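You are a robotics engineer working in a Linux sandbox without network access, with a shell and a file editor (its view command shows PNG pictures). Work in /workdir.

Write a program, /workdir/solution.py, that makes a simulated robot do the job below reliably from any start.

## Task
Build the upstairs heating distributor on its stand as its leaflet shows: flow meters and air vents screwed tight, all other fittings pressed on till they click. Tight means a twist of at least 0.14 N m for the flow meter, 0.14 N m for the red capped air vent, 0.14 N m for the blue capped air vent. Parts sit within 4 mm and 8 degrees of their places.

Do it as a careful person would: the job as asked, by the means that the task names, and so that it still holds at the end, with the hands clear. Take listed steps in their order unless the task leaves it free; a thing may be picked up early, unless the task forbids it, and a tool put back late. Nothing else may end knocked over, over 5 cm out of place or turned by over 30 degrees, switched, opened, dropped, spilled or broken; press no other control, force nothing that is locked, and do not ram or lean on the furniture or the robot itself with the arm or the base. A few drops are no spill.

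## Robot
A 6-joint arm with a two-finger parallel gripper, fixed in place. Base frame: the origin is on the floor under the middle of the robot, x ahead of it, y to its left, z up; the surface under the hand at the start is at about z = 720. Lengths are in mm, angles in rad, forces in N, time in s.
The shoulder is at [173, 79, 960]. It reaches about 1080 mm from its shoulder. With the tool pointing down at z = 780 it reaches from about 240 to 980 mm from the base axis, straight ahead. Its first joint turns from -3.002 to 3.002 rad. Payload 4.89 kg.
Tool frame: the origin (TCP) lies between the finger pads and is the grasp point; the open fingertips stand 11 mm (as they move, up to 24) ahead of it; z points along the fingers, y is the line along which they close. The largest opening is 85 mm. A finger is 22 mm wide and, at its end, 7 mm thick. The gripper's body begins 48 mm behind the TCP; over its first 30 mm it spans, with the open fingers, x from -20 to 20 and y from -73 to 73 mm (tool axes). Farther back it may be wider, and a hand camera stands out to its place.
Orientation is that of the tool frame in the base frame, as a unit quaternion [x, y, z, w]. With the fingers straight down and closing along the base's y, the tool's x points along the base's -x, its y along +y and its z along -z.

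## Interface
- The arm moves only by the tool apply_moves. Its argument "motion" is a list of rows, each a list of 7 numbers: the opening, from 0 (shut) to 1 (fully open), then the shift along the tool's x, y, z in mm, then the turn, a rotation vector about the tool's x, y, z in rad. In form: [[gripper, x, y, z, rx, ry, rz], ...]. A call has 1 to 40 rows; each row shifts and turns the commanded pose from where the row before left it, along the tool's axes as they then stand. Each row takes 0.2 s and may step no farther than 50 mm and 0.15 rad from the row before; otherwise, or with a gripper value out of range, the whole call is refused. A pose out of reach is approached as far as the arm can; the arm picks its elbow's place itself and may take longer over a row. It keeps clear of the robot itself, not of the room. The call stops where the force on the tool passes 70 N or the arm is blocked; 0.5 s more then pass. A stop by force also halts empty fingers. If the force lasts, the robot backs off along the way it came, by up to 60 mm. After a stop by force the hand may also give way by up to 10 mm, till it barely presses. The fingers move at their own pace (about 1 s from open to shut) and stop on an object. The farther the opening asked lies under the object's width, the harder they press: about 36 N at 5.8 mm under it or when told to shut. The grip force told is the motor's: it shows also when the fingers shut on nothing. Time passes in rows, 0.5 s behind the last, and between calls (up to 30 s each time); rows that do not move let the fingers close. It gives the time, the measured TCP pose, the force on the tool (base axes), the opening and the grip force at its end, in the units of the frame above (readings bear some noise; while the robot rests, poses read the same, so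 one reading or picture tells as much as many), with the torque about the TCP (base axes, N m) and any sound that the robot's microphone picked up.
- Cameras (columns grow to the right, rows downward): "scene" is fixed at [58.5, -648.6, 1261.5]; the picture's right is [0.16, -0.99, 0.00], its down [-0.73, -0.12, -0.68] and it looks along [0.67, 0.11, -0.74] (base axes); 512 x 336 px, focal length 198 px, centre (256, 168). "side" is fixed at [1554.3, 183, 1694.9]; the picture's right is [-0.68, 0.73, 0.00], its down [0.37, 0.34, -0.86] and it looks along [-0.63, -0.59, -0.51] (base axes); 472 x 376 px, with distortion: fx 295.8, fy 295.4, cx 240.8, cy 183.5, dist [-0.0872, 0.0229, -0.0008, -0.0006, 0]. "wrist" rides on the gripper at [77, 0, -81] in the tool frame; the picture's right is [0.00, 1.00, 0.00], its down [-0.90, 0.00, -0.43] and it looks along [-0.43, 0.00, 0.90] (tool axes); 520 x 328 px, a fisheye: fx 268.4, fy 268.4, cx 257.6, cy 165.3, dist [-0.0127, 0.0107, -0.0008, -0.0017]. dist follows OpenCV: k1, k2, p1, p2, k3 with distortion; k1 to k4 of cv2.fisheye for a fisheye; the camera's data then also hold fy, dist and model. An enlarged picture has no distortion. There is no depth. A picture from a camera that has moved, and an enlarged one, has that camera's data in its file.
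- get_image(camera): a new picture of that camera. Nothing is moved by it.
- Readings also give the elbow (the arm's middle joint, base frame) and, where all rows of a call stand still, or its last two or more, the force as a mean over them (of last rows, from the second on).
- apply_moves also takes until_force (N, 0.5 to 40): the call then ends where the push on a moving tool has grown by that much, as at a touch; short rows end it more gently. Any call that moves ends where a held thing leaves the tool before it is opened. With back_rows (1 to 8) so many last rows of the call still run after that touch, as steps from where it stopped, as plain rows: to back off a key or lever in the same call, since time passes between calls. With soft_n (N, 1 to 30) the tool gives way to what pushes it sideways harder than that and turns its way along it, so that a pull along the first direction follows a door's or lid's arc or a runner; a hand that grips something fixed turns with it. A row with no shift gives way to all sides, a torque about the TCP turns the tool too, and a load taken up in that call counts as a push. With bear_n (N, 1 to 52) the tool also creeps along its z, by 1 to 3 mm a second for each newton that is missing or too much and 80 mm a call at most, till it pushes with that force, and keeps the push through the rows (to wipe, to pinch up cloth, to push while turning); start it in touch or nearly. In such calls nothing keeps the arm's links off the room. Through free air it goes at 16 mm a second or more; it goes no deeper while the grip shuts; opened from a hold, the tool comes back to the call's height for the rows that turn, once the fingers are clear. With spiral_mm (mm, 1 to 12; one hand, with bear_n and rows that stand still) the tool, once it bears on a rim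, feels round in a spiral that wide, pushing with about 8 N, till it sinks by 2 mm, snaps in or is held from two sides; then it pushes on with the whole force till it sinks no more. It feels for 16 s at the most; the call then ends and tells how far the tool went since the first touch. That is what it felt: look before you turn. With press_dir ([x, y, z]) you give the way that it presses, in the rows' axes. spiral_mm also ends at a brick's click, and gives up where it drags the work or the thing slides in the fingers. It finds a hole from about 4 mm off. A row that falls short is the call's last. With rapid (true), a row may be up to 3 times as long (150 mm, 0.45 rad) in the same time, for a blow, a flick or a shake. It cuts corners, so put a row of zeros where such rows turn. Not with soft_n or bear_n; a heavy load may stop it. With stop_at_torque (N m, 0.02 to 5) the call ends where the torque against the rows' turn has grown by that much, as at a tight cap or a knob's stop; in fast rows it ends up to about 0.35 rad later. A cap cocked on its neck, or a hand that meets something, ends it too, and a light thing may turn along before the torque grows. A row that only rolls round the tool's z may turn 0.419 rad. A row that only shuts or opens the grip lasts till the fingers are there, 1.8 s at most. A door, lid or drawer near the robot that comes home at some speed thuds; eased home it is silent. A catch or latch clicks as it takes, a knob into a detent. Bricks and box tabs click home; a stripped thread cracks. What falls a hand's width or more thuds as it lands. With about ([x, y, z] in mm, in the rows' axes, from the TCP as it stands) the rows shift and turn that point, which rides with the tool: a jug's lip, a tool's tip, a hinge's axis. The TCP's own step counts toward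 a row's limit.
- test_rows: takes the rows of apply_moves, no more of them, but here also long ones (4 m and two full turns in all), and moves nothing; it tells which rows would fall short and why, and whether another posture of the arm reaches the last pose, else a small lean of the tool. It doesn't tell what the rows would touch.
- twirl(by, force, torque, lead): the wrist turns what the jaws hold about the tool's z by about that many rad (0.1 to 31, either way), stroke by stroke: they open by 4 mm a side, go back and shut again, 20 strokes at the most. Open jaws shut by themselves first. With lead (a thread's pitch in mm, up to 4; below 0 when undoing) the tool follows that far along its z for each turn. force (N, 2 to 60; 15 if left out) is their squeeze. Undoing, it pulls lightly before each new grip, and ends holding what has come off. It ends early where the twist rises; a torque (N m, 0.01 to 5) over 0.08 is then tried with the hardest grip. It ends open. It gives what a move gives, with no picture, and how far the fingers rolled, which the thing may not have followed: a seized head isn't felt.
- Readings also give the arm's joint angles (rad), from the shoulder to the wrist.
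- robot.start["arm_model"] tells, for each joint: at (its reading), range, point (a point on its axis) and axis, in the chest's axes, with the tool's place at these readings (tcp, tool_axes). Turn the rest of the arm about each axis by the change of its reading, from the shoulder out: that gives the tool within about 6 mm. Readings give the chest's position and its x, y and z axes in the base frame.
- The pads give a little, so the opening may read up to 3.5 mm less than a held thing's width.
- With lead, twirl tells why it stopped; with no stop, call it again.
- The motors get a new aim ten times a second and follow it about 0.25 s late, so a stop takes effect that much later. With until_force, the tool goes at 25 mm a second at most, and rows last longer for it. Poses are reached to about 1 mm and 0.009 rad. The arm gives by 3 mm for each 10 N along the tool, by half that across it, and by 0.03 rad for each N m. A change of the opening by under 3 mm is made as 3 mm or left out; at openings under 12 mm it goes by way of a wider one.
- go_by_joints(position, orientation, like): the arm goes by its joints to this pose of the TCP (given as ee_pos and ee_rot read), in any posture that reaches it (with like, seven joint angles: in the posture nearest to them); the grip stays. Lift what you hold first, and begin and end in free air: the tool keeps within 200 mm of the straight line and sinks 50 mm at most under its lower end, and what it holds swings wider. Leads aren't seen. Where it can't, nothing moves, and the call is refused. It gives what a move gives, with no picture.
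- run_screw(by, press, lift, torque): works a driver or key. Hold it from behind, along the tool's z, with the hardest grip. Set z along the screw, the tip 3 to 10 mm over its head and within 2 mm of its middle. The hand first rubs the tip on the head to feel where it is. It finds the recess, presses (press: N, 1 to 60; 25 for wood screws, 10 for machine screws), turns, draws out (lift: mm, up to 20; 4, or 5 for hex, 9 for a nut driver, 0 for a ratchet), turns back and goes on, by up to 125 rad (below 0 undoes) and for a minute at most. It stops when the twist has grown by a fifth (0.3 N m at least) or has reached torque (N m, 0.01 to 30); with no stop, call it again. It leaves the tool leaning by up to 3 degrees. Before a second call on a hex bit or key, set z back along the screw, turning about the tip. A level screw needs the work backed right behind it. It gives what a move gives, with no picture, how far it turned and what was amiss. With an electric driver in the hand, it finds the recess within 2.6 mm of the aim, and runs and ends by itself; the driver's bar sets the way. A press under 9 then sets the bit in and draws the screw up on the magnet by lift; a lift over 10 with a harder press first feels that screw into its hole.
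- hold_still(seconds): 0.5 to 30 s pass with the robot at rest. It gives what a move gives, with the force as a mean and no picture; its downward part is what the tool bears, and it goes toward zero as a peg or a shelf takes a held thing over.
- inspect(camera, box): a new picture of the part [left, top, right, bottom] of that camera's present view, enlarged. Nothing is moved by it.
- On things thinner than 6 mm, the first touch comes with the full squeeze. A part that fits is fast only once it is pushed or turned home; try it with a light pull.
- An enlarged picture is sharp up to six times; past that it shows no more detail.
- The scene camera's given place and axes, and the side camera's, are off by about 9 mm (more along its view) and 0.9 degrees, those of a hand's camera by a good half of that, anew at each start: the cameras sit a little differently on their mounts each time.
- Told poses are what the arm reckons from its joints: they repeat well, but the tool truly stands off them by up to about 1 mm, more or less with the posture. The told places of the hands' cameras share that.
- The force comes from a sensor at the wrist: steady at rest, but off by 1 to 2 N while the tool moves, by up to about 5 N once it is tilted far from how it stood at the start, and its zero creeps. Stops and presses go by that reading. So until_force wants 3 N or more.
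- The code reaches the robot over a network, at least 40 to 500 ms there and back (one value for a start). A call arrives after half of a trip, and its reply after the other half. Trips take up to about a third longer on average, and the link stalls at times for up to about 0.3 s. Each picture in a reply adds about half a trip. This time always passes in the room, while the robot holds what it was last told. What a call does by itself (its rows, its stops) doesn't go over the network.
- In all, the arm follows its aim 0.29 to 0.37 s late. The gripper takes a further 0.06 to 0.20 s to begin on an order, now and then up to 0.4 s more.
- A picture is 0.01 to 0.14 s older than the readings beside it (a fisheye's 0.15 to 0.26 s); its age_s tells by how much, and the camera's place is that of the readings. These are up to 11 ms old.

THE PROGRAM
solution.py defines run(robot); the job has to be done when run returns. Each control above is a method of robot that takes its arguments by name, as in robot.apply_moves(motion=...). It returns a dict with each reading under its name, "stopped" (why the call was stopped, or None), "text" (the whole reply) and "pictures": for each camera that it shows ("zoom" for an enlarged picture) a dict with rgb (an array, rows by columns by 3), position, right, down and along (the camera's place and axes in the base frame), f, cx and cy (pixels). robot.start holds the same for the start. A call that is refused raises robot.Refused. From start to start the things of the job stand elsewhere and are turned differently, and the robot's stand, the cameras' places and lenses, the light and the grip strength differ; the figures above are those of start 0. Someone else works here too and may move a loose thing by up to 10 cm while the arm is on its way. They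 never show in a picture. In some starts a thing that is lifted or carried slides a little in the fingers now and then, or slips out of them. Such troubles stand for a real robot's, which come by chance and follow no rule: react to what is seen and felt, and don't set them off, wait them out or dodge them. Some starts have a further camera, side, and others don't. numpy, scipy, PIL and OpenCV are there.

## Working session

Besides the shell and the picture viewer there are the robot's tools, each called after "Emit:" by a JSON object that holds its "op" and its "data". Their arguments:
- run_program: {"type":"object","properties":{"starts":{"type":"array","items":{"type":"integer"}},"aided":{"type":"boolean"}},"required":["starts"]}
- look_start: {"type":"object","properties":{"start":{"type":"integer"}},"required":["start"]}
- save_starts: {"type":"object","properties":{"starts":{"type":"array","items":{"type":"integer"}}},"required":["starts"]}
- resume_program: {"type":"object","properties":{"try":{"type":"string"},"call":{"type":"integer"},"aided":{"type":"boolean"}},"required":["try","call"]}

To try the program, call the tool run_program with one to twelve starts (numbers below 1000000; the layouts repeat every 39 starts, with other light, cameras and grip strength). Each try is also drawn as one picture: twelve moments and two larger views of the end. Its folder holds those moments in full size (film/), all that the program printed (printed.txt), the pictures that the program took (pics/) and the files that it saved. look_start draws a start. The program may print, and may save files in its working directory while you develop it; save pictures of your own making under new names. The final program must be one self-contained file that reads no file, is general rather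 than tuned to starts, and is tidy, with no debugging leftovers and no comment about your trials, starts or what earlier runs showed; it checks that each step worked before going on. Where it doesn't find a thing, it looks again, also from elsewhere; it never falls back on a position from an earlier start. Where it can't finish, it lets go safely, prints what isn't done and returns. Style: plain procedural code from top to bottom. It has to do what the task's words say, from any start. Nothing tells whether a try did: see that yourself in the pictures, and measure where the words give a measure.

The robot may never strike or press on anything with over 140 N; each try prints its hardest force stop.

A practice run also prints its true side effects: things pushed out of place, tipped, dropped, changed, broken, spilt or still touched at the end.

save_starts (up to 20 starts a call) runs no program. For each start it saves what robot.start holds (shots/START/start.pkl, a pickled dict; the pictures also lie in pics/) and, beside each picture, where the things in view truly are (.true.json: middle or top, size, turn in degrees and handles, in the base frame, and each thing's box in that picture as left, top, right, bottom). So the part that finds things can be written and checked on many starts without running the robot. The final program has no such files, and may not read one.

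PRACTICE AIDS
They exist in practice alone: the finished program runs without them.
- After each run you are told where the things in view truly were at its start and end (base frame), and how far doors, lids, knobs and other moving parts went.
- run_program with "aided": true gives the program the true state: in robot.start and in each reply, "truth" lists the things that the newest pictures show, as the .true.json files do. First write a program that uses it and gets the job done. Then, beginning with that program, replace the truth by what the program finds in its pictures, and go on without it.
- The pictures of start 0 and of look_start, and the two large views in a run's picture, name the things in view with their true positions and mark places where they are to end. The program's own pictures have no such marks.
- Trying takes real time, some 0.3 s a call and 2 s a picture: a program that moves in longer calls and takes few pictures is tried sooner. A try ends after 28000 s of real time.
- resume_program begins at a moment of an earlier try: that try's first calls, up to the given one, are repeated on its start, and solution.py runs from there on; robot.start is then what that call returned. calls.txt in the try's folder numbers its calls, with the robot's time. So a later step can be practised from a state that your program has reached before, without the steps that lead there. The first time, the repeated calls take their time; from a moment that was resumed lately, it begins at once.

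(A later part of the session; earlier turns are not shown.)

Emit:
{"op": "run_program", "data": {"starts": [0,2,5,6,9,12,13,14,17,20,27,33], "aided": true}}

```text
start 0: the program ran to its end; ended at 246 s after 91 calls; force stops 0; side effects: none; picture: runs/039_start0/film.png
truly, at the start (base frame, mm): flow bar middle [490.0, -372.0, 750.0], turned -135.0 degrees; return bar middle [445.0, -327.0, 750.0], turned -135.0 degrees; saddle clip middle [963.0, -417.0, 731.0], turned 85.0 degrees; saddle clip middle [695.0, -262.0, 731.0], turned 60.0 degrees; saddle clip middle [807.0, -136.0, 731.0], turned 30.0 degrees; saddle clip middle [656.0, -148.0, 731.0], turned -117.0 degrees; flow meter middle [431.0, -638.0, 733.0], turned 122.0 degrees; flow meter middle [438.0, -840.0, 733.0], turned 52.0 degrees; flow meter middle [258.0, -533.0, 733.0], turned -52.0 degrees; flow meter middle [314.0, -863.0, 733.0], turned -97.0 degrees; red capped air vent middle [334.0, -771.0, 735.0], turned 165.0 degrees; blue capped air vent middle [748.0, -78.0, 735.0], turned -161.0 degrees; valve actuator middle [515.0, -713.0, 740.0], turned 95.0 degrees; valve actuator middle [229.0, -783.0, 740.0], turned -26.0 degrees; valve actuator middle [601.0, -624.0, 740.0], turned 24.0 degrees; valve actuator middle [254.0, -628.0, 740.0], turned -104.0 degrees
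truly, at the end (base frame, mm): flow bar middle [629.0, -509.0, 800.0], turned -135.0 degrees; return bar middle [565.0, -446.0, 767.0], turned -135.0 degrees; saddle clip middle [963.0, -417.0, 731.0], turned 85.0 degrees; saddle clip middle [695.0, -262.0, 731.0], turned 60.0 degrees; saddle clip middle [807.0, -136.0, 731.0], turned 30.0 degrees; saddle clip middle [656.0, -148.0, 731.0], turned -117.0 degrees; flow meter middle [431.0, -638.0, 733.0], turned 122.0 degrees; flow meter middle [438.0, -840.0, 733.0], turned 52.0 degrees; flow meter middle [258.0, -533.0, 733.0], turned -52.0 degrees; flow meter middle [314.0, -863.0, 733.0], turned -97.0 degrees; red capped air vent middle [334.0, -771.0, 735.0], turned 165.0 degrees; blue capped air vent middle [748.0, -78.0, 735.0], turned -161.0 degrees; valve actuator middle [515.0, -713.0, 740.0], turned 95.0 degrees; valve actuator middle [229.0, -783.0, 740.0], turned -26.0 degrees; valve actuator middle [601.0, -624.0, 740.0], turned 24.0 degrees; valve actuator middle [254.0, -628.0, 740.0], turned -104.0 degrees
Setback: the return bar left the fingers.
filled 2 t 246.0 cpu 66 wall 521

start 2: the program ran to its end; ended at 299 s after 108 calls; force stops 0; side effects: none; picture: runs/039_start2/film.png
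truly, at the start (base frame, mm): flow bar middle [677.0, -512.0, 750.0], turned 45.0 degrees; return bar middle [721.0, -556.0, 750.0], turned 45.0 degrees; saddle clip middle [483.0, -740.0, 731.0], turned 17.0 degrees; saddle clip middle [448.0, -557.0, 731.0], turned -154.0 degrees; saddle clip middle [341.0, -461.0, 731.0], turned -146.0 degrees; saddle clip middle [317.0, -639.0, 731.0], turned 82.0 degrees; flow meter middle [960.0, -266.0, 733.0], turned 157.0 degrees; flow meter middle [947.0, -380.0, 733.0], turned -134.0 degrees; flow meter middle [960.0, -129.0, 733.0], turned -143.0 degrees; flow meter middle [850.0, -181.0, 733.0], turned -6.0 degrees; red capped air vent middle [646.0, -117.0, 735.0], turned 36.0 degrees; blue capped air vent middle [263.0, -552.0, 735.0], turned 82.0 degrees; valve actuator middle [758.0, -102.0, 740.0], turned -68.0 degrees; valve actuator middle [723.0, 1.0, 740.0], turned -87.0 degrees; valve actuator middle [885.0, -345.0, 740.0], turned 17.0 degrees; valve actuator middle [734.0, -235.0, 740.0], turned 126.0 degrees
truly, at the end (base frame, mm): flow bar middle [540.0, -373.0, 800.0], turned 45.0 degrees; return bar middle [602.0, -438.0, 767.0], turned 45.0 degrees; saddle clip middle [483.0, -740.0, 731.0], turned 17.0 degrees; saddle clip middle [448.0, -557.0, 731.0], turned -154.0 degrees; saddle clip middle [341.0, -461.0, 731.0], turned -146.0 degrees; saddle clip middle [317.0, -639.0, 731.0], turned 82.0 degrees; flow meter middle [960.0, -266.0, 733.0], turned 157.0 degrees; flow meter middle [947.0, -380.0, 733.0], turned -134.0 degrees; flow meter middle [960.0, -129.0, 733.0], turned -143.0 degrees; flow meter middle [850.0, -181.0, 733.0], turned -6.0 degrees; red capped air vent middle [646.0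, -117.0, 735.0], turned 36.0 degrees; blue capped air vent middle [263.0, -552.0, 735.0], turned 82.0 degrees; valve actuator middle [758.0, -102.0, 740.0], turned -68.0 degrees; valve actuator middle [723.0, 1.0, 740.0], turned -87.0 degrees; valve actuator middle [885.0, -345.0, 740.0], turned 17.0 degrees; valve actuator middle [734.0, -235.0, 740.0], turned 126.0 degrees
Setback: the flow bar left the fingers.
filled 2 t 299.0 cpu 76 wall 597

start 5: the program ran to its end; ended at 276 s after 122 calls; force stops 0; side effects: none; picture: runs/039_start5/film.png
truly, at the start (base frame, mm): flow bar middle [747.0, -371.0, 750.0], turned 45.0 degrees; return bar middle [792.0, -415.0, 750.0], turned 45.0 degrees; saddle clip middle [634.0, -621.0, 731.0], turned 113.0 degrees; saddle clip middle [228.0, -330.0, 731.0], turned -141.0 degrees; saddle clip middle [450.0, -303.0, 731.0], turned -46.0 degrees; saddle clip middle [496.0, -481.0, 731.0], turned -135.0 degrees; flow meter middle [868.0, -27.0, 733.0], turned 59.0 degrees; flow meter middle [1027.0, -77.0, 733.0], turned -43.0 degrees; flow meter middle [823.0, -98.0, 733.0], turned -137.0 degrees; flow meter middle [990.0, 17.0, 733.0], turned 126.0 degrees; red capped air vent middle [947.0, 114.0, 735.0], turned 150.0 degrees; blue capped air vent middle [529.0, -689.0, 735.0], turned 88.0 degrees; valve actuator middle [566.0, -193.0, 740.0], turned -147.0 degrees; valve actuator middle [935.0, -133.0, 740.0], turned 170.0 degrees; valve actuator middle [823.0, 125.0, 740.0], turned 84.0 degrees; valve actuator middle [663.0, 13.0, 740.0], turned 166.0 degrees
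truly, at the end (base frame, mm): flow bar middle [609.0, -232.0, 800.0], turned 45.0 degrees; return bar middle [673.0, -295.0, 767.0], turned 45.0 degrees; saddle clip middle [634.0, -621.0, 731.0], turned 113.0 degrees; saddle clip middle [228.0, -330.0, 731.0], turned -141.0 degrees; saddle clip middle [450.0, -303.0, 731.0], turned -46.0 degrees; saddle clip middle [496.0, -481.0, 731.0], turned -135.0 degrees; flow meter middle [868.0, -27.0, 733.0], turned 59.0 degrees; flow meter middle [1027.0, -77.0, 733.0], turned -43.0 degrees; flow meter middle [823.0, -98.0, 733.0], turned -137.0 degrees; flow meter middle [990.0, 17.0, 733.0], turned 126.0 degrees; red capped air vent middle [947.0, 114.0, 735.0], turned 150.0 degrees; blue capped air vent middle [529.0, -689.0, 735.0], turned 88.0 degrees; valve actuator middle [566.0, -193.0, 740.0], turned -147.0 degrees; valve actuator middle [935.0, -133.0, 740.0], turned 170.0 degrees; valve actuator middle [823.0, 125.0, 740.0], turned 84.0 degrees; valve actuator middle [663.0, 13.0, 740.0], turned 166.0 degrees
Setback: the return bar left the fingers.
filled 2 t 275.5 cpu 73 wall 565

start 6: the program ran to its end; ended at 210 s after 90 calls; force stops 0; side effects: none; picture: runs/039_start6/film.png
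truly, at the start (base frame, mm): flow bar middle [641.0, -547.0, 750.0], turned 45.0 degrees; return bar middle [686.0, -592.0, 750.0], turned 45.0 degrees; saddle clip middle [425.0, -723.0, 731.0], turned 171.0 degrees; saddle clip middle [358.0, -574.0, 731.0], turned 152.0 degrees; saddle clip middle [312.0, -484.0, 731.0], turned 11.0 degrees; saddle clip middle [481.0, -759.0, 731.0], turned -50.0 degrees; flow meter middle [714.0, -251.0, 733.0], turned 105.0 degrees; flow meter middle [766.0, -319.0, 733.0], turned -50.0 degrees; flow meter middle [895.0, -366.0, 733.0], turned -52.0 degrees; flow meter middle [830.0, -248.0, 733.0], turned -33.0 degrees; red capped air vent middle [982.0, -306.0, 735.0], turned 120.0 degrees; blue capped air vent middle [252.0, -714.0, 735.0], turned 170.0 degrees; valve actuator middle [725.0, -142.0, 740.0], turned 130.0 degrees; valve actuator middle [764.0, -25.0, 740.0], turned -2.0 degrees; valve actuator middle [645.0, -166.0, 740.0], turned 149.0 degrees; valve actuator middle [822.0, -94.0, 740.0], turned -112.0 degrees
truly, at the end (base frame, mm): flow bar middle [502.0, -410.0, 800.0], turned 45.0 degrees; return bar middle [567.0, -473.0, 767.0], turned 45.0 degrees; saddle clip middle [425.0, -723.0, 731.0], turned 171.0 degrees; saddle clip middle [358.0, -574.0, 731.0], turned 152.0 degrees; saddle clip middle [312.0, -484.0, 731.0], turned 11.0 degrees; saddle clip middle [481.0, -759.0, 731.0], turned -50.0 degrees; flow meter middle [714.0, -251.0, 733.0], turned 105.0 degrees; flow meter middle [766.0, -319.0, 733.0], turned -50.0 degrees; flow meter middle [895.0, -366.0, 733.0], turned -52.0 degrees; flow meter middle [830.0, -248.0, 733.0], turned -33.0 degrees; red capped air vent middle [982.0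, -306.0, 735.0], turned 120.0 degrees; blue capped air vent middle [252.0, -714.0, 735.0], turned 170.0 degrees; valve actuator middle [725.0, -142.0, 740.0], turned 130.0 degrees; valve actuator middle [764.0, -25.0, 740.0], turned -2.0 degrees; valve actuator middle [645.0, -166.0, 740.0], turned 149.0 degrees; valve actuator middle [822.0, -94.0, 740.0], turned -112.0 degrees
Setback: the return bar left the fingers.
filled 2 t 210.4 cpu 67 wall 549

start 9: the program ran to its end; ended at 290 s after 117 calls; force stops 0; side effects: none; picture: runs/039_start9/film.png
truly, at the start (base frame, mm): flow bar middle [641.0, -547.0, 750.0], turned 45.0 degrees; return bar middle [686.0, -592.0, 750.0], turned 45.0 degrees; saddle clip middle [324.0, -506.0, 731.0], turned -140.0 degrees; saddle clip middle [410.0, -813.0, 731.0], turned 48.0 degrees; saddle clip middle [378.0, -422.0, 731.0], turned -163.0 degrees; saddle clip middle [342.0, -721.0, 731.0], turned 68.0 degrees; flow meter middle [966.0, -283.0, 733.0], turned 103.0 degrees; flow meter middle [928.0, -360.0, 733.0], turned 125.0 degrees; flow meter middle [783.0, -347.0, 733.0], turned -172.0 degrees; flow meter middle [591.0, -208.0, 733.0], turned -172.0 degrees; red capped air vent middle [847.0, -161.0, 735.0], turned 77.0 degrees; blue capped air vent middle [426.0, -705.0, 735.0], turned -33.0 degrees; valve actuator middle [764.0, -229.0, 740.0], turned -127.0 degrees; valve actuator middle [846.0, -286.0, 740.0], turned 79.0 degrees; valve actuator middle [725.0, -125.0, 740.0], turned -91.0 degrees; valve actuator middle [773.0, -59.0, 740.0], turned -129.0 degrees
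truly, at the end (base frame, mm): flow bar middle [504.0, -408.0, 800.0], turned 45.0 degrees; return bar middle [566.0, -472.0, 767.0], turned 45.0 degrees; saddle clip middle [324.0, -506.0, 731.0], turned -140.0 degrees; saddle clip middle [410.0, -813.0, 731.0], turned 48.0 degrees; saddle clip middle [378.0, -422.0, 731.0], turned -163.0 degrees; saddle clip middle [342.0, -721.0, 731.0], turned 68.0 degrees; flow meter middle [966.0, -283.0, 733.0], turned 103.0 degrees; flow meter middle [928.0, -360.0, 733.0], turned 125.0 degrees; flow meter middle [783.0, -347.0, 733.0], turned -172.0 degrees; flow meter middle [591.0, -208.0, 733.0], turned -172.0 degrees; red capped air vent middle [847.0, -161.0, 735.0], turned 77.0 degrees; blue capped air vent middle [426.0, -705.0, 735.0], turned -33.0 degrees; valve actuator middle [764.0, -229.0, 740.0], turned -127.0 degrees; valve actuator middle [846.0, -286.0, 740.0], turned 79.0 degrees; valve actuator middle [725.0, -125.0, 740.0], turned -91.0 degrees; valve actuator middle [773.0, -59.0, 740.0], turned -129.0 degrees
Setback: the flow bar left the fingers.
Setback: the flow bar left the fingers.
Setback: the return bar left the fingers.
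filled 2 t 289.8 cpu 78 wall 659

start 12: the program ran to its end; ended at 348 s after 148 calls; force stops 0; side effects: none; picture: runs/039_start12/film.png
truly, at the start (base frame, mm): flow bar middle [712.0, -406.0, 750.0], turned 45.0 degrees; return bar middle [757.0, -450.0, 750.0], turned 45.0 degrees; saddle clip middle [394.0, -494.0, 731.0], turned 127.0 degrees; saddle clip middle [456.0, -419.0, 731.0], turned -26.0 degrees; saddle clip middle [677.0, -361.0, 731.0], turned 144.0 degrees; saddle clip middle [289.0, -307.0, 731.0], turned 73.0 degrees; flow meter middle [647.0, -119.0, 733.0], turned 28.0 degrees; flow meter middle [951.0, -98.0, 733.0], turned 126.0 degrees; flow meter middle [859.0, 2.0, 733.0], turned 67.0 degrees; flow meter middle [1018.0, -229.0, 733.0], turned 104.0 degrees; red capped air vent middle [767.0, -37.0, 735.0], turned -155.0 degrees; blue capped air vent middle [520.0, -726.0, 735.0], turned 164.0 degrees; valve actuator middle [971.0, -304.0, 740.0], turned 130.0 degrees; valve actuator middle [920.0, -257.0, 740.0], turned -155.0 degrees; valve actuator middle [879.0, -151.0, 740.0], turned 164.0 degrees; valve actuator middle [799.0, 99.0, 740.0], turned -6.0 degrees
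truly, at the end (base frame, mm): flow bar middle [573.0, -268.0, 800.0], turned 45.0 degrees; return bar middle [637.0, -332.0, 767.0], turned 45.0 degrees; saddle clip middle [394.0, -494.0, 731.0], turned 127.0 degrees; saddle clip middle [456.0, -419.0, 731.0], turned -26.0 degrees; saddle clip middle [677.0, -361.0, 731.0], turned 144.0 degrees; saddle clip middle [289.0, -307.0, 731.0], turned 73.0 degrees; flow meter middle [647.0, -119.0, 733.0], turned 28.0 degrees; flow meter middle [951.0, -98.0, 733.0], turned 126.0 degrees; flow meter middle [859.0, 2.0, 733.0], turned 67.0 degrees; flow meter middle [1018.0, -229.0, 733.0], turned 104.0 degrees; red capped air vent middle [767.0, -37.0, 735.0], turned -155.0 degrees; blue capped air vent middle [520.0, -726.0, 735.0], turned 164.0 degrees; valve actuator middle [971.0, -304.0, 740.0], turned 130.0 degrees; valve actuator middle [920.0, -257.0, 740.0], turned -155.0 degrees; valve actuator middle [879.0, -151.0, 740.0], turned 164.0 degrees; valve actuator middle [799.0, 99.0, 740.0], turned -6.0 degrees
Setback: the return bar left the fingers.
Setback: the return bar left the fingers.
Setback: the fingers did not shut on the return bar as they should.
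filled 2 t 348.1 cpu 89 wall 734

start 13: the program ran to its end; ended at 210 s after 90 calls; force stops 0; side effects: none; picture: runs/039_start13/film.png
truly, at the start (base frame, mm): flow bar middle [747.0, -441.0, 750.0], turned 45.0 degrees; return bar middle [792.0, -486.0, 750.0], turned 45.0 degrees; saddle clip middle [553.0, -531.0, 731.0], turned -147.0 degrees; saddle clip middle [487.0, -602.0, 731.0], turned 48.0 degrees; saddle clip middle [510.0, -455.0, 731.0], turned -90.0 degrees; saddle clip middle [436.0, -377.0, 731.0], turned -166.0 degrees; flow meter middle [801.0, -27.0, 733.0], turned 147.0 degrees; flow meter middle [826.0, -169.0, 733.0], turned 88.0 degrees; flow meter middle [850.0, -99.0, 733.0], turned -178.0 degrees; flow meter middle [863.0, -235.0, 733.0], turned -116.0 degrees; red capped air vent middle [893.0, 21.0, 735.0], turned -69.0 degrees; blue capped air vent middle [654.0, -700.0, 735.0], turned 153.0 degrees; valve actuator middle [1022.0, -236.0, 740.0], turned 52.0 degrees; valve actuator middle [970.0, -300.0, 740.0], turned 58.0 degrees; valve actuator middle [997.0, -50.0, 740.0], turned 69.0 degrees; valve actuator middle [1089.0, -176.0, 740.0], turned -93.0 degrees
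truly, at the end (base frame, mm): flow bar middle [609.0, -303.0, 800.0], turned 45.0 degrees; return bar middle [672.0, -367.0, 767.0], turned 45.0 degrees; saddle clip middle [553.0, -531.0, 731.0], turned -147.0 degrees; saddle clip middle [487.0, -602.0, 731.0], turned 48.0 degrees; saddle clip middle [510.0, -455.0, 731.0], turned -90.0 degrees; saddle clip middle [436.0, -377.0, 731.0], turned -166.0 degrees; flow meter middle [801.0, -27.0, 733.0], turned 147.0 degrees; flow meter middle [826.0, -169.0, 733.0], turned 88.0 degrees; flow meter middle [850.0, -99.0, 733.0], turned -178.0 degrees; flow meter middle [863.0, -235.0, 733.0], turned -116.0 degrees; red capped air vent middle [893.0, 21.0, 735.0], turned -69.0 degrees; blue capped air vent middle [654.0, -700.0, 735.0], turned 153.0 degrees; valve actuator middle [1022.0, -236.0, 740.0], turned 52.0 degrees; valve actuator middle [970.0, -300.0, 740.0], turned 58.0 degrees; valve actuator middle [997.0, -50.0, 740.0], turned 69.0 degrees; valve actuator middle [1089.0, -176.0, 740.0], turned -93.0 degrees
Setback: the return bar left the fingers.
filled 2 t 209.9 cpu 67 wall 527

start 14: the program ran to its end; ended at 463 s after 204 calls; force stops 0; side effects: none; picture: runs/039_start14/film.png
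truly, at the start (base frame, mm): flow bar middle [712.0, -406.0, 750.0], turned 45.0 degrees; return bar middle [757.0, -450.0, 750.0], turned 45.0 degrees; saddle clip middle [644.0, -391.0, 731.0], turned 139.0 degrees; saddle clip middle [417.0, -567.0, 731.0], turned -172.0 degrees; saddle clip middle [424.0, -690.0, 731.0], turned 18.0 degrees; saddle clip middle [449.0, -287.0, 731.0], turned 148.0 degrees; flow meter middle [656.0, -62.0, 733.0], turned -160.0 degrees; flow meter middle [740.0, 0.0, 733.0], turned -35.0 degrees; flow meter middle [1018.0, -138.0, 733.0], turned 69.0 degrees; flow meter middle [837.0, -70.0, 733.0], turned -132.0 degrees; red capped air vent middle [997.0, -62.0, 735.0], turned 137.0 degrees; blue capped air vent middle [352.0, -377.0, 735.0], turned 55.0 degrees; valve actuator middle [682.0, 56.0, 740.0], turned -128.0 degrees; valve actuator middle [959.0, -259.0, 740.0], turned 149.0 degrees; valve actuator middle [962.0, 24.0, 740.0], turned -20.0 degrees; valve actuator middle [871.0, -118.0, 740.0], turned 34.0 degrees
truly, at the end (base frame, mm): flow bar middle [729.0, -388.0, 777.0], turned 144.0 degrees; return bar middle [757.0, -451.0, 750.0], turned 45.0 degrees; saddle clip middle [574.0, -512.0, 731.0], turned 130.0 degrees; saddle clip middle [417.0, -567.0, 731.0], turned -172.0 degrees; saddle clip middle [424.0, -690.0, 731.0], turned 18.0 degrees; saddle clip middle [449.0, -287.0, 731.0], turned 148.0 degrees; flow meter middle [656.0, -62.0, 733.0], turned -160.0 degrees; flow meter middle [740.0, 0.0, 733.0], turned -35.0 degrees; flow meter middle [1018.0, -138.0, 733.0], turned 69.0 degrees; flow meter middle [837.0, -70.0, 733.0], turned -132.0 degrees; red capped air vent middle [997.0, -62.0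, 735.0], turned 137.0 degrees; blue capped air vent middle [352.0, -377.0, 735.0], turned 55.0 degrees; valve actuator middle [682.0, 56.0, 740.0], turned -128.0 degrees; valve actuator middle [959.0, -259.0, 740.0], turned 149.0 degrees; valve actuator middle [962.0, 24.0, 740.0], turned -20.0 degrees; valve actuator middle [871.0, -118.0, 740.0], turned 34.0 degrees
Setback: the flow bar left the fingers.
Setback: the flow bar left the fingers.
Setback: the clip left the fingers.
Setback: the fingers find no way to the flow bar.
Setback: the fingers find no way to the flow bar.
Setback: the fingers find no way to the flow bar.
Setback: the fingers find no way to the flow bar.
Setback: the fingers find no way to the flow bar.
Setback: the fingers find no way to the flow bar.
Setback: the fingers find no way to the return bar.
Setback: the fingers find no way to the return bar.
Setback: the fingers find no way to the return bar.
Setback: the fingers find no way to the return bar.
Setback: the fingers find no way to the return bar.
Setback: the fingers find no way to the return bar.
Setback: the fingers find no way to the return bar.
Setback: the fingers find no way to the return bar.
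Setback: the fingers find no way to the return bar.
Setback: the fingers find no way to the return bar.
Setback: the fingers find no way to the return bar.
Setback: something was in the way of the arm.
Not done. Still to be put on: flow bar, return bar, clip, clip, clip, clip, blue vent, red vent, meter, meter, meter, meter, actuator, actuator, actuator, actuator, blue handle, red handle, blue dial, red dial
filled 0 t 462.5 cpu 141 wall 879

start 17: the program ran to its end; ended at 407 s after 152 calls; force stops 0; side effects: mani meter0 on the floor; picture: runs/039_start17/film.png
truly, at the start (base frame, mm): flow bar middle [712.0, -547.0, 750.0], turned 45.0 degrees; return bar middle [757.0, -592.0, 750.0], turned 45.0 degrees; saddle clip middle [404.0, -484.0, 731.0], turned -59.0 degrees; saddle clip middle [460.0, -413.0, 731.0], turned 167.0 degrees; saddle clip middle [498.0, -770.0, 731.0], turned 114.0 degrees; saddle clip middle [392.0, -562.0, 731.0], turned 53.0 degrees; flow meter middle [873.0, -546.0, 733.0], turned 161.0 degrees; flow meter middle [598.0, -315.0, 733.0], turned 32.0 degrees; flow meter middle [812.0, -244.0, 733.0], turned 25.0 degrees; flow meter middle [888.0, -308.0, 733.0], turned -2.0 degrees; red capped air vent middle [907.0, -224.0, 735.0], turned -21.0 degrees; blue capped air vent middle [282.0, -671.0, 735.0], turned 112.0 degrees; valve actuator middle [774.0, -82.0, 740.0], turned 173.0 degrees; valve actuator middle [713.0, -160.0, 740.0], turned 27.0 degrees; valve actuator middle [1014.0, -380.0, 740.0], turned 42.0 degrees; valve actuator middle [1051.0, -292.0, 740.0], turned -68.0 degrees
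truly, at the end (base frame, mm): flow bar middle [573.0, -410.0, 800.0], turned 45.0 degrees; return bar middle [746.0, -585.0, 748.0], turned 45.0 degrees; saddle clip middle [404.0, -484.0, 731.0], turned -59.0 degrees; saddle clip middle [460.0, -413.0, 731.0], turned 167.0 degrees; saddle clip middle [498.0, -770.0, 731.0], turned 114.0 degrees; saddle clip middle [392.0, -562.0, 731.0], turned 53.0 degrees; flow meter middle [1030.0, -599.0, 13.0], turned 113.0 degrees; flow meter middle [598.0, -315.0, 733.0], turned 32.0 degrees; flow meter middle [812.0, -244.0, 733.0], turned 25.0 degrees; flow meter middle [888.0, -308.0, 733.0], turned -2.0 degrees; red capped air vent middle [907.0, -224.0, 735.0], turned -21.0 degrees; blue capped air vent middle [282.0, -671.0, 735.0], turned 112.0 degrees; valve actuator middle [774.0, -82.0, 740.0], turned 173.0 degrees; valve actuator middle [713.0, -160.0, 740.0], turned 27.0 degrees; valve actuator middle [1014.0, -380.0, 740.0], turned 42.0 degrees; valve actuator middle [1051.0, -292.0, 740.0], turned -68.0 degrees
Setback: the return bar left the fingers.
Setback: the return bar left the fingers.
Setback: the return bar left the fingers.
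Setback: the return bar left the fingers.
Setback: the return bar left the fingers.
Setback: the return bar left the fingers.
Setback: the return bar left the fingers.
Not done. Still to be put on: return bar, clip, clip, clip, clip, blue vent, red vent, meter, meter, meter, meter, actuator, actuator, actuator, actuator, blue handle, red handle, blue dial, red dial
filled 1 t 407.1 cpu 104 wall 778

start 20: the program ran to its end; ended at 241 s after 106 calls; force stops 0; side effects: none; picture: runs/039_start20/film.png
truly, at the start (base frame, mm): flow bar middle [748.0, -512.0, 750.0], turned 45.0 degrees; return bar middle [792.0, -556.0, 750.0], turned 45.0 degrees; saddle clip middle [441.0, -747.0, 731.0], turned -49.0 degrees; saddle clip middle [457.0, -553.0, 731.0], turned 162.0 degrees; saddle clip middle [577.0, -594.0, 731.0], turned 95.0 degrees; saddle clip middle [592.0, -757.0, 731.0], turned -85.0 degrees; flow meter middle [899.0, -283.0, 733.0], turned 100.0 degrees; flow meter middle [743.0, -69.0, 733.0], turned 80.0 degrees; flow meter middle [893.0, -94.0, 733.0], turned -175.0 degrees; flow meter middle [1021.0, -410.0, 733.0], turned -53.0 degrees; red capped air vent middle [1017.0, -294.0, 735.0], turned -146.0 degrees; blue capped air vent middle [504.0, -783.0, 735.0], turned -62.0 degrees; valve actuator middle [771.0, -152.0, 740.0], turned 34.0 degrees; valve actuator middle [815.0, 12.0, 740.0], turned -20.0 degrees; valve actuator middle [1002.0, -104.0, 740.0], turned -81.0 degrees; valve actuator middle [1043.0, -194.0, 740.0], turned -12.0 degrees
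truly, at the end (base frame, mm): flow bar middle [609.0, -373.0, 800.0], turned 45.0 degrees; return bar middle [672.0, -437.0, 767.0], turned 45.0 degrees; saddle clip middle [441.0, -747.0, 731.0], turned -49.0 degrees; saddle clip middle [457.0, -553.0, 731.0], turned 162.0 degrees; saddle clip middle [577.0, -594.0, 731.0], turned 95.0 degrees; saddle clip middle [592.0, -757.0, 731.0], turned -85.0 degrees; flow meter middle [899.0, -283.0, 733.0], turned 100.0 degrees; flow meter middle [743.0, -69.0, 733.0], turned 80.0 degrees; flow meter middle [893.0, -94.0, 733.0], turned -175.0 degrees; flow meter middle [1021.0, -410.0, 733.0], turned -53.0 degrees; red capped air vent middle [1017.0, -294.0, 735.0], turned -146.0 degrees; blue capped air vent middle [504.0, -783.0, 735.0], turned -62.0 degrees; valve actuator middle [771.0, -152.0, 740.0], turned 34.0 degrees; valve actuator middle [815.0, 12.0, 740.0], turned -20.0 degrees; valve actuator middle [1002.0, -104.0, 740.0], turned -81.0 degrees; valve actuator middle [1043.0, -194.0, 740.0], turned -12.0 degrees
Setback: the flow bar left the fingers.
filled 2 t 241.2 cpu 68 wall 546

start 27: the program ran to its end; ended at 233 s after 92 calls; force stops 0; side effects: none; picture: runs/039_start27/film.png
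truly, at the start (base frame, mm): flow bar middle [641.0, -476.0, 750.0], turned 45.0 degrees; return bar middle [686.0, -521.0, 750.0], turned 45.0 degrees; saddle clip middle [356.0, -756.0, 731.0], turned -129.0 degrees; saddle clip middle [415.0, -522.0, 731.0], turned 65.0 degrees; saddle clip middle [508.0, -711.0, 731.0], turned 152.0 degrees; saddle clip middle [407.0, -704.0, 731.0], turned -107.0 degrees; flow meter middle [819.0, -220.0, 733.0], turned -85.0 degrees; flow meter middle [462.0, -278.0, 733.0], turned -178.0 degrees; flow meter middle [796.0, -501.0, 733.0], turned -67.0 degrees; flow meter middle [855.0, -160.0, 733.0], turned 154.0 degrees; red capped air vent middle [699.0, -171.0, 735.0], turned -54.0 degrees; blue capped air vent middle [167.0, -514.0, 735.0], turned -159.0 degrees; valve actuator middle [818.0, -30.0, 740.0], turned -40.0 degrees; valve actuator middle [663.0, -14.0, 740.0], turned 115.0 degrees; valve actuator middle [859.0, -338.0, 740.0], turned -55.0 degrees; valve actuator middle [741.0, -88.0, 740.0], turned -144.0 degrees
truly, at the end (base frame, mm): flow bar middle [503.0, -339.0, 800.0], turned 45.0 degrees; return bar middle [567.0, -403.0, 767.0], turned 45.0 degrees; saddle clip middle [356.0, -756.0, 731.0], turned -129.0 degrees; saddle clip middle [415.0, -522.0, 731.0], turned 65.0 degrees; saddle clip middle [508.0, -711.0, 731.0], turned 152.0 degrees; saddle clip middle [407.0, -704.0, 731.0], turned -107.0 degrees; flow meter middle [819.0, -220.0, 733.0], turned -85.0 degrees; flow meter middle [462.0, -278.0, 733.0], turned -178.0 degrees; flow meter middle [796.0, -501.0, 733.0], turned -67.0 degrees; flow meter middle [855.0, -160.0, 733.0], turned 154.0 degrees; red capped air vent middle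 [699.0, -171.0, 735.0], turned -54.0 degrees; blue capped air vent middle [167.0, -514.0, 735.0], turned -159.0 degrees; valve actuator middle [818.0, -30.0, 740.0], turned -40.0 degrees; valve actuator middle [663.0, -14.0, 740.0], turned 115.0 degrees; valve actuator middle [859.0, -338.0, 740.0], turned -55.0 degrees; valve actuator middle [741.0, -88.0, 740.0], turned -144.0 degrees
Setback: the flow bar left the fingers.
filled 2 t 232.6 cpu 73 wall 562

start 33: the program ran to its end; ended at 264 s after 117 calls; force stops 0; side effects: none; picture: runs/039_start33/film.png
truly, at the start (base frame, mm): flow bar middle [609.0, -16.0, 750.0], turned -90.0 degrees; return bar middle [546.0, -16.0, 750.0], turned -90.0 degrees; saddle clip middle [661.0, 222.0, 731.0], turned 11.0 degrees; saddle clip middle [881.0, 10.0, 731.0], turned 168.0 degrees; saddle clip middle [785.0, 363.0, 731.0], turned -120.0 degrees; saddle clip middle [534.0, 366.0, 731.0], turned 75.0 degrees; flow meter middle [556.0, -378.0, 733.0], turned -39.0 degrees; flow meter middle [594.0, -291.0, 733.0], turned 124.0 degrees; flow meter middle [569.0, -449.0, 733.0], turned 32.0 degrees; flow meter middle [953.0, -329.0, 733.0], turned -120.0 degrees; red capped air vent middle [870.0, -171.0, 735.0], turned -119.0 degrees; blue capped air vent middle [488.0, 103.0, 735.0], turned -7.0 degrees; valve actuator middle [745.0, -299.0, 740.0], turned -55.0 degrees; valve actuator middle [668.0, -364.0, 740.0], turned -84.0 degrees; valve actuator middle [795.0, -386.0, 740.0], turned 7.0 degrees; valve actuator middle [751.0, -481.0, 740.0], turned -30.0 degrees
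truly, at the end (base frame, mm): flow bar middle [805.0, -18.0, 800.0], turned -90.0 degrees; return bar middle [715.0, -17.0, 767.0], turned -90.0 degrees; saddle clip middle [661.0, 222.0, 731.0], turned 11.0 degrees; saddle clip middle [881.0, 10.0, 731.0], turned 168.0 degrees; saddle clip middle [785.0, 363.0, 731.0], turned -120.0 degrees; saddle clip middle [534.0, 366.0, 731.0], turned 75.0 degrees; flow meter middle [556.0, -378.0, 733.0], turned -39.0 degrees; flow meter middle [594.0, -291.0, 733.0], turned 124.0 degrees; flow meter middle [569.0, -449.0, 733.0], turned 32.0 degrees; flow meter middle [953.0, -329.0, 733.0], turned -120.0 degrees; red capped air vent middle [870.0, -171.0, 735.0], turned -119.0 degrees; blue capped air vent middle [488.0, 103.0, 735.0], turned -7.0 degrees; valve actuator middle [745.0, -299.0, 740.0], turned -55.0 degrees; valve actuator middle [668.0, -364.0, 740.0], turned -84.0 degrees; valve actuator middle [795.0, -386.0, 740.0], turned 7.0 degrees; valve actuator middle [751.0, -481.0, 740.0], turned -30.0 degrees
Setback: the flow bar left the fingers.
filled 2 t 263.5 cpu 63 wall 565
```

```bash
cd /workdir && for s in 17 14 12 9; do echo "#### $s"; python dev/tv.py runs/039_start$s 45 160 | cut -c1-210; done
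```

```text
#### 17

  45 flow bar final c1.9 w 32 16 across 35 roll [0,] r 16 sw15 from [-33.6 -150.8] to [0. 45.] ^0.5 w32.0 ^-2.1
  bar True[-0.6 44.8 62.] flow bar: [0.9 -0.1 -4.1]
= 59 return bar
  61 return bar final c2.4 w 32 16 across 35 roll [0,] r 9 sw7 from [-33.8 -213.7] to [0. -45.] ^-0.3 w32.0
  67 !!! TEST DROP 0 heard: thud
  68 !!! Setback: the return bar left the fingers.
  73 !!! search return bar (array([-35.7, -199.4, 26.6]), 'return bar: [5.3 -2.4 1.4] yaw 46.0 vs 136 tilt 90 vs 86')
  75 return bar to spot c26.1 w 44 16 across 44 roll [-85,] r 63 sw0 from [-35.3 -199.4] to [0. -141.6] ^-0.8 w40.8 [81 work_on/take/back_off LEFT]
  81 !!! Setback: the return bar left the fingers.
  86 !!! search return bar (array([-35. , -195.9, 25.7]), 'return bar: [5.3 -3.4 2.3] yaw 45.0 vs 135 tilt 90 vs 86')
  88 return bar to spot c25.4 w 44 16 across 44 roll [-82,] r 63 sw0 from [-35.5 -196.1] to [0. -141.6] ^0.2 w40.1 [94 work_on/take/back_off LEFT]
  94 !!! Setback: the return bar left the fingers.
  99 !!! search return bar (array([-36.5, -197.6, 28.8]), 'return bar: [6.2 -4.1 -0.8] yaw 45.0 vs 135 tilt 90 vs 82')
  101 return bar to spot c27.3 w 44 16 across 44 roll [-80,] r 57 sw0 from [-36.1 -197.7] to [0. -143.2] ^0.0 w40.5 [107 work_on/take/back_off LEFT]
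  107 !!! Setback: the return bar left the fingers.
  112 !!! search return bar (array([-36. , -197.8, 26.4]), 'return bar: [4.7 -3.4 1.6] yaw 46.0 vs 135 tilt 90 vs 85')
  114 return bar to spot c28.2 w 44 16 across 44 roll [-82,] r 63 sw0 from [-37. -197.9] to [0. -141.6] ^-0.4 w40.5 [120 work_on/take/back_off LEFT]
  120 !!! Setback: the return bar left the fingers.
  125 !!! search return bar (array([-37.3, -195.8, 27.5]), 'return bar: [6. -2.9 0.5] yaw 45.0 vs 135 tilt 90 vs 84')
  127 return bar to spot c30.8 w 44 16 across 44 roll [-81,] r 57 sw0 from [-36.7 -195.9] to [0. -143.2] ^0.1 w41.5 [133 work_on/take/back_off LEFT]
  133 !!! Setback: the return bar left the fingers.
  138 !!! search return bar (array([-36.8, -199.5, 25.9]), 'return bar: [6.1 -3.7 2.1] yaw 45.0 vs 135 tilt 90 vs 83')
  140 return bar to spot c32.3 w 44 16 across 44 roll [-85,] r 63 sw0 from [-36.9 -200.9] to [0. -141.6] ^0.1 w40.8 [146 work_on/take/back_off LEFT]
  146 !!! Setback: the return bar left the fingers.
  151 !!! search return bar (array([-37.3, -195.7, 25.9]), 'return bar: [6.1 -3. 2.1] yaw 45.0 vs 135 tilt 90 vs 86')
  152 !!! Not done. Still to be put on: return bar, clip, clip, clip, clip, blue vent, red vent, meter, meter, meter, meter, actuator, actuator, actuator, actuator, blue handle, red handle, blue dial, red dial
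  152 !!! filled 1 t 407.1 cpu 104 wall 778
#### 14

  45 flow bar final c1.7 w 32 16 across 35 roll [0,] r 16 sw15 from [-33.7 -149.9] to [0. 45.] ^-0.0 w31.9
  51 !!! TEST DROP 1
  52 !!! Setback: the flow bar left the fingers.
  57 !!! search flow bar (array([-34. , -138.3, 33.7]), 'flow bar: [2.3 -0.5 -0.7] yaw 40.0 vs 130 tilt 69 vs 68')
  59 flow bar to spot c28.5 w 44 9 across 44 roll [-69,] r 51 sw0 from [-33.7 -137.7] to [0.4 -141.7] ^-0.1 w44.5 heard: thud, thud stopped in row 20: the [66 set_down/bring/travel LEFT]
  66 !!! Setback: the flow bar left the fingers.
  75 !!! search flow bar (array([-6.6, -149.5, 60.9]), 'flow bar: [-1.9 -0.9 -3.9] yaw 144.0 vs 145 tilt 175 vs 0') | rc77 FALSE  recheck False None
  83 !!! search flow bar (array([-7.3, -150.7, 48.]), 'flow bar: [-2.3 0.5 9.] yaw 144.0 vs 144 tilt 175 vs 155')
  87 clip to spot c19.9 w 20 16 sw0 from [-71.7 -92.6] to [-300. -140.] ^0.2 w19.9 [94 set_down/bring/travel LEFT]
  94 !!! Setback: the clip left the fingers.
  99 !!! search clip (array([-206.9, -128.8, 11.5]), 'clip: [-0.4 1.8 -0.5] yaw 130.0 vs 131 tilt 0 vs 0')
  101 !!! Setback: the fingers find no way to the flow bar.
  104 !!! Setback: the fingers find no way to the flow bar.
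  107 !!! Setback: the fingers find no way to the flow bar.
  110 !!! Setback: the fingers find no way to the flow bar.
  113 !!! Setback: the fingers find no way to the flow bar.
  116 !!! Setback: the fingers find no way to the flow bar.
= 116 return bar
  119 !!! Setback: the fingers find no way to the return bar.
  122 !!! Setback: the fingers find no way to the return bar.
  125 !!! Setback: the fingers find no way to the return bar.
  128 !!! Setback: the fingers find no way to the return bar.
  131 !!! Setback: the fingers find no way to the return bar.
  134 !!! Setback: the fingers find no way to the return bar.
  137 !!! Setback: the fingers find no way to the return bar.
  140 !!! Setback: the fingers find no way to the return bar.
  143 !!! Setback: the fingers find no way to the return bar. | rc146 FALSE  recheck False None
#### 12

  45 flow bar final c1.1 w 32 16 across 32 roll [0,] r 8 sw7 from [-33.3 -150.5] to [0. 45.] ^0.4 w31.9 ^0.4
  bar True[-1.1 44.8 62.] flow bar: [-0.5 1.6 -4.1]
= 59 return bar
  61 return bar final c0.1 w 32 16 across 32 roll [0,] r 0 sw0 from [-34.3 -213.6] to [0. -45.] ^-0.7 w31.9
  67 !!! TEST DROP 3
  68 !!! Setback: the return bar left the fingers.
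  73 !!! search return bar (array([-34.1, -165.2, 25.9]), 'return bar: [-3.3 4.1 2.1] yaw 45.0 vs -45 tilt 90 vs 85')
  75 return bar to spot c24.6 w 44 16 across 44 roll [83,] r 63 sw0 from [-33.6 -164.9] to [-0.1 -206.1] ^0.0 w40.8 [81 work_on/take/back_off LEFT]
  81 !!! Setback: the return bar left the fingers.
  86 !!! search return bar (array([-34.9, -168.3, 27.3]), 'return bar: [-3.9 4.9 0.7] yaw 45.0 vs -45 tilt 90 vs 87')
  88 return bar to spot c39.7 w 32 16 across 32 roll [86,] r 90 sw180 from [-34.6 -168.] to [0. -57.6] ^0.2 w35.3 w48.7
  94 !!! Setback: the fingers did not shut on the return bar as they should.
  99 !!! search return bar (array([-34.3, -167.2, 28.6]), 'return bar: [-3.6 3.7 -0.6] yaw 45.0 vs -45 tilt 90 vs 90')
  101 return bar to spot c39.7 w 32 16 across 32 roll [91,] r 90 sw180 from [-33.9 -167.3] to [0. -57.6] ^-0.1 w31.9 ^-3.8
  115 !!! search return bar (array([34.2, -41.4, 66.]), 'return bar: [0.8 -2.7 -4.] yaw -135.0 vs 135 tilt 50 vs 49')
  117 return bar to spot c17.1 w 44 16 across 44 roll [50,] r 45 sw0 from [33.8 -41.6] to [-0.1 -208.1] ^0.4 w44.9 ^-0.3
  131 !!! search return bar (array([-34.8, -208.5, 35.]), 'return bar: [0.5 0.3 -5.] yaw 45.0 vs 45 tilt 0 vs 0')
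  133 return bar final c0.1 w 32 16 across 32 roll [0,] r 0 sw0 from [-34.2 -208.8] to [0. -45.] ^0.4 w31.9 ^-0.2
  bar True[-1.1 -45.2 29.5] return bar: [-0.1 1.2 -4.6]
  148 !!! filled 2 t 348.1 cpu 89 wall 734
#### 9

  45 flow bar final c1.1 w 32 16 across 32 roll [0,] r 8 sw7 from [-34.4 -151.] to [-0. 45.] ^-0.1 w32.0
  51 !!! TEST DROP 0
  52 !!! Setback: the flow bar left the fingers.
  57 !!! search flow bar (array([-34. , -151.8, 34.6]), 'flow bar: [0.6 0.2 -4.6] yaw 45.0 vs 45 tilt 0 vs 0')
  59 flow bar final c1.1 w 32 16 across 32 roll [0,] r 8 sw7 from [-34.1 -151.4] to [-0. 45.] ^-0.5 w32.0 [66 lay_in/bring/travel LEFT]
  66 !!! Setback: the flow bar left the fingers.
  71 !!! search flow bar (array([-35. , -137.2, 39.4]), 'flow bar: [0.5 -0.5 -6.4] yaw 50.0 vs 50 tilt 2 vs 0')
  73 flow bar final c0.2 w 32 16 across 32 roll [0,] r 15 sw15 from [-35.3 -136.9] to [-0. 45.] ^-0.0 w32.0 ^-0.2
  bar True[0.9 44.8 62.] flow bar: [0.7 -0.6 -4.1]
= 87 return bar
  89 return bar final c0.1 w 32 16 across 32 roll [0,] r 0 sw0 from [-34.3 -214.3] to [-0. -45.] ^-0.6 w32.0 [95 work_on/take/back_off LEFT]
  95 !!! Setback: the return bar left the fingers.
  100 !!! search return bar (array([-34.2, -214.8, 34.1]), 'return bar: [0.2 -0.1 -4.1] yaw 45.0 vs 45 tilt 0 vs 0')
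  102 return bar final c0.1 w 32 16 across 32 roll [0,] r 0 sw0 from [-34.2 -214.3] to [-0. -45.] ^-0.2 w32.0 ^-0.4
  bar True[-0.4 -44.9 29.5] return bar: [0.3 -0.3 -4.6]
  117 !!! filled 2 t 289.8 cpu 78 wall 659
```

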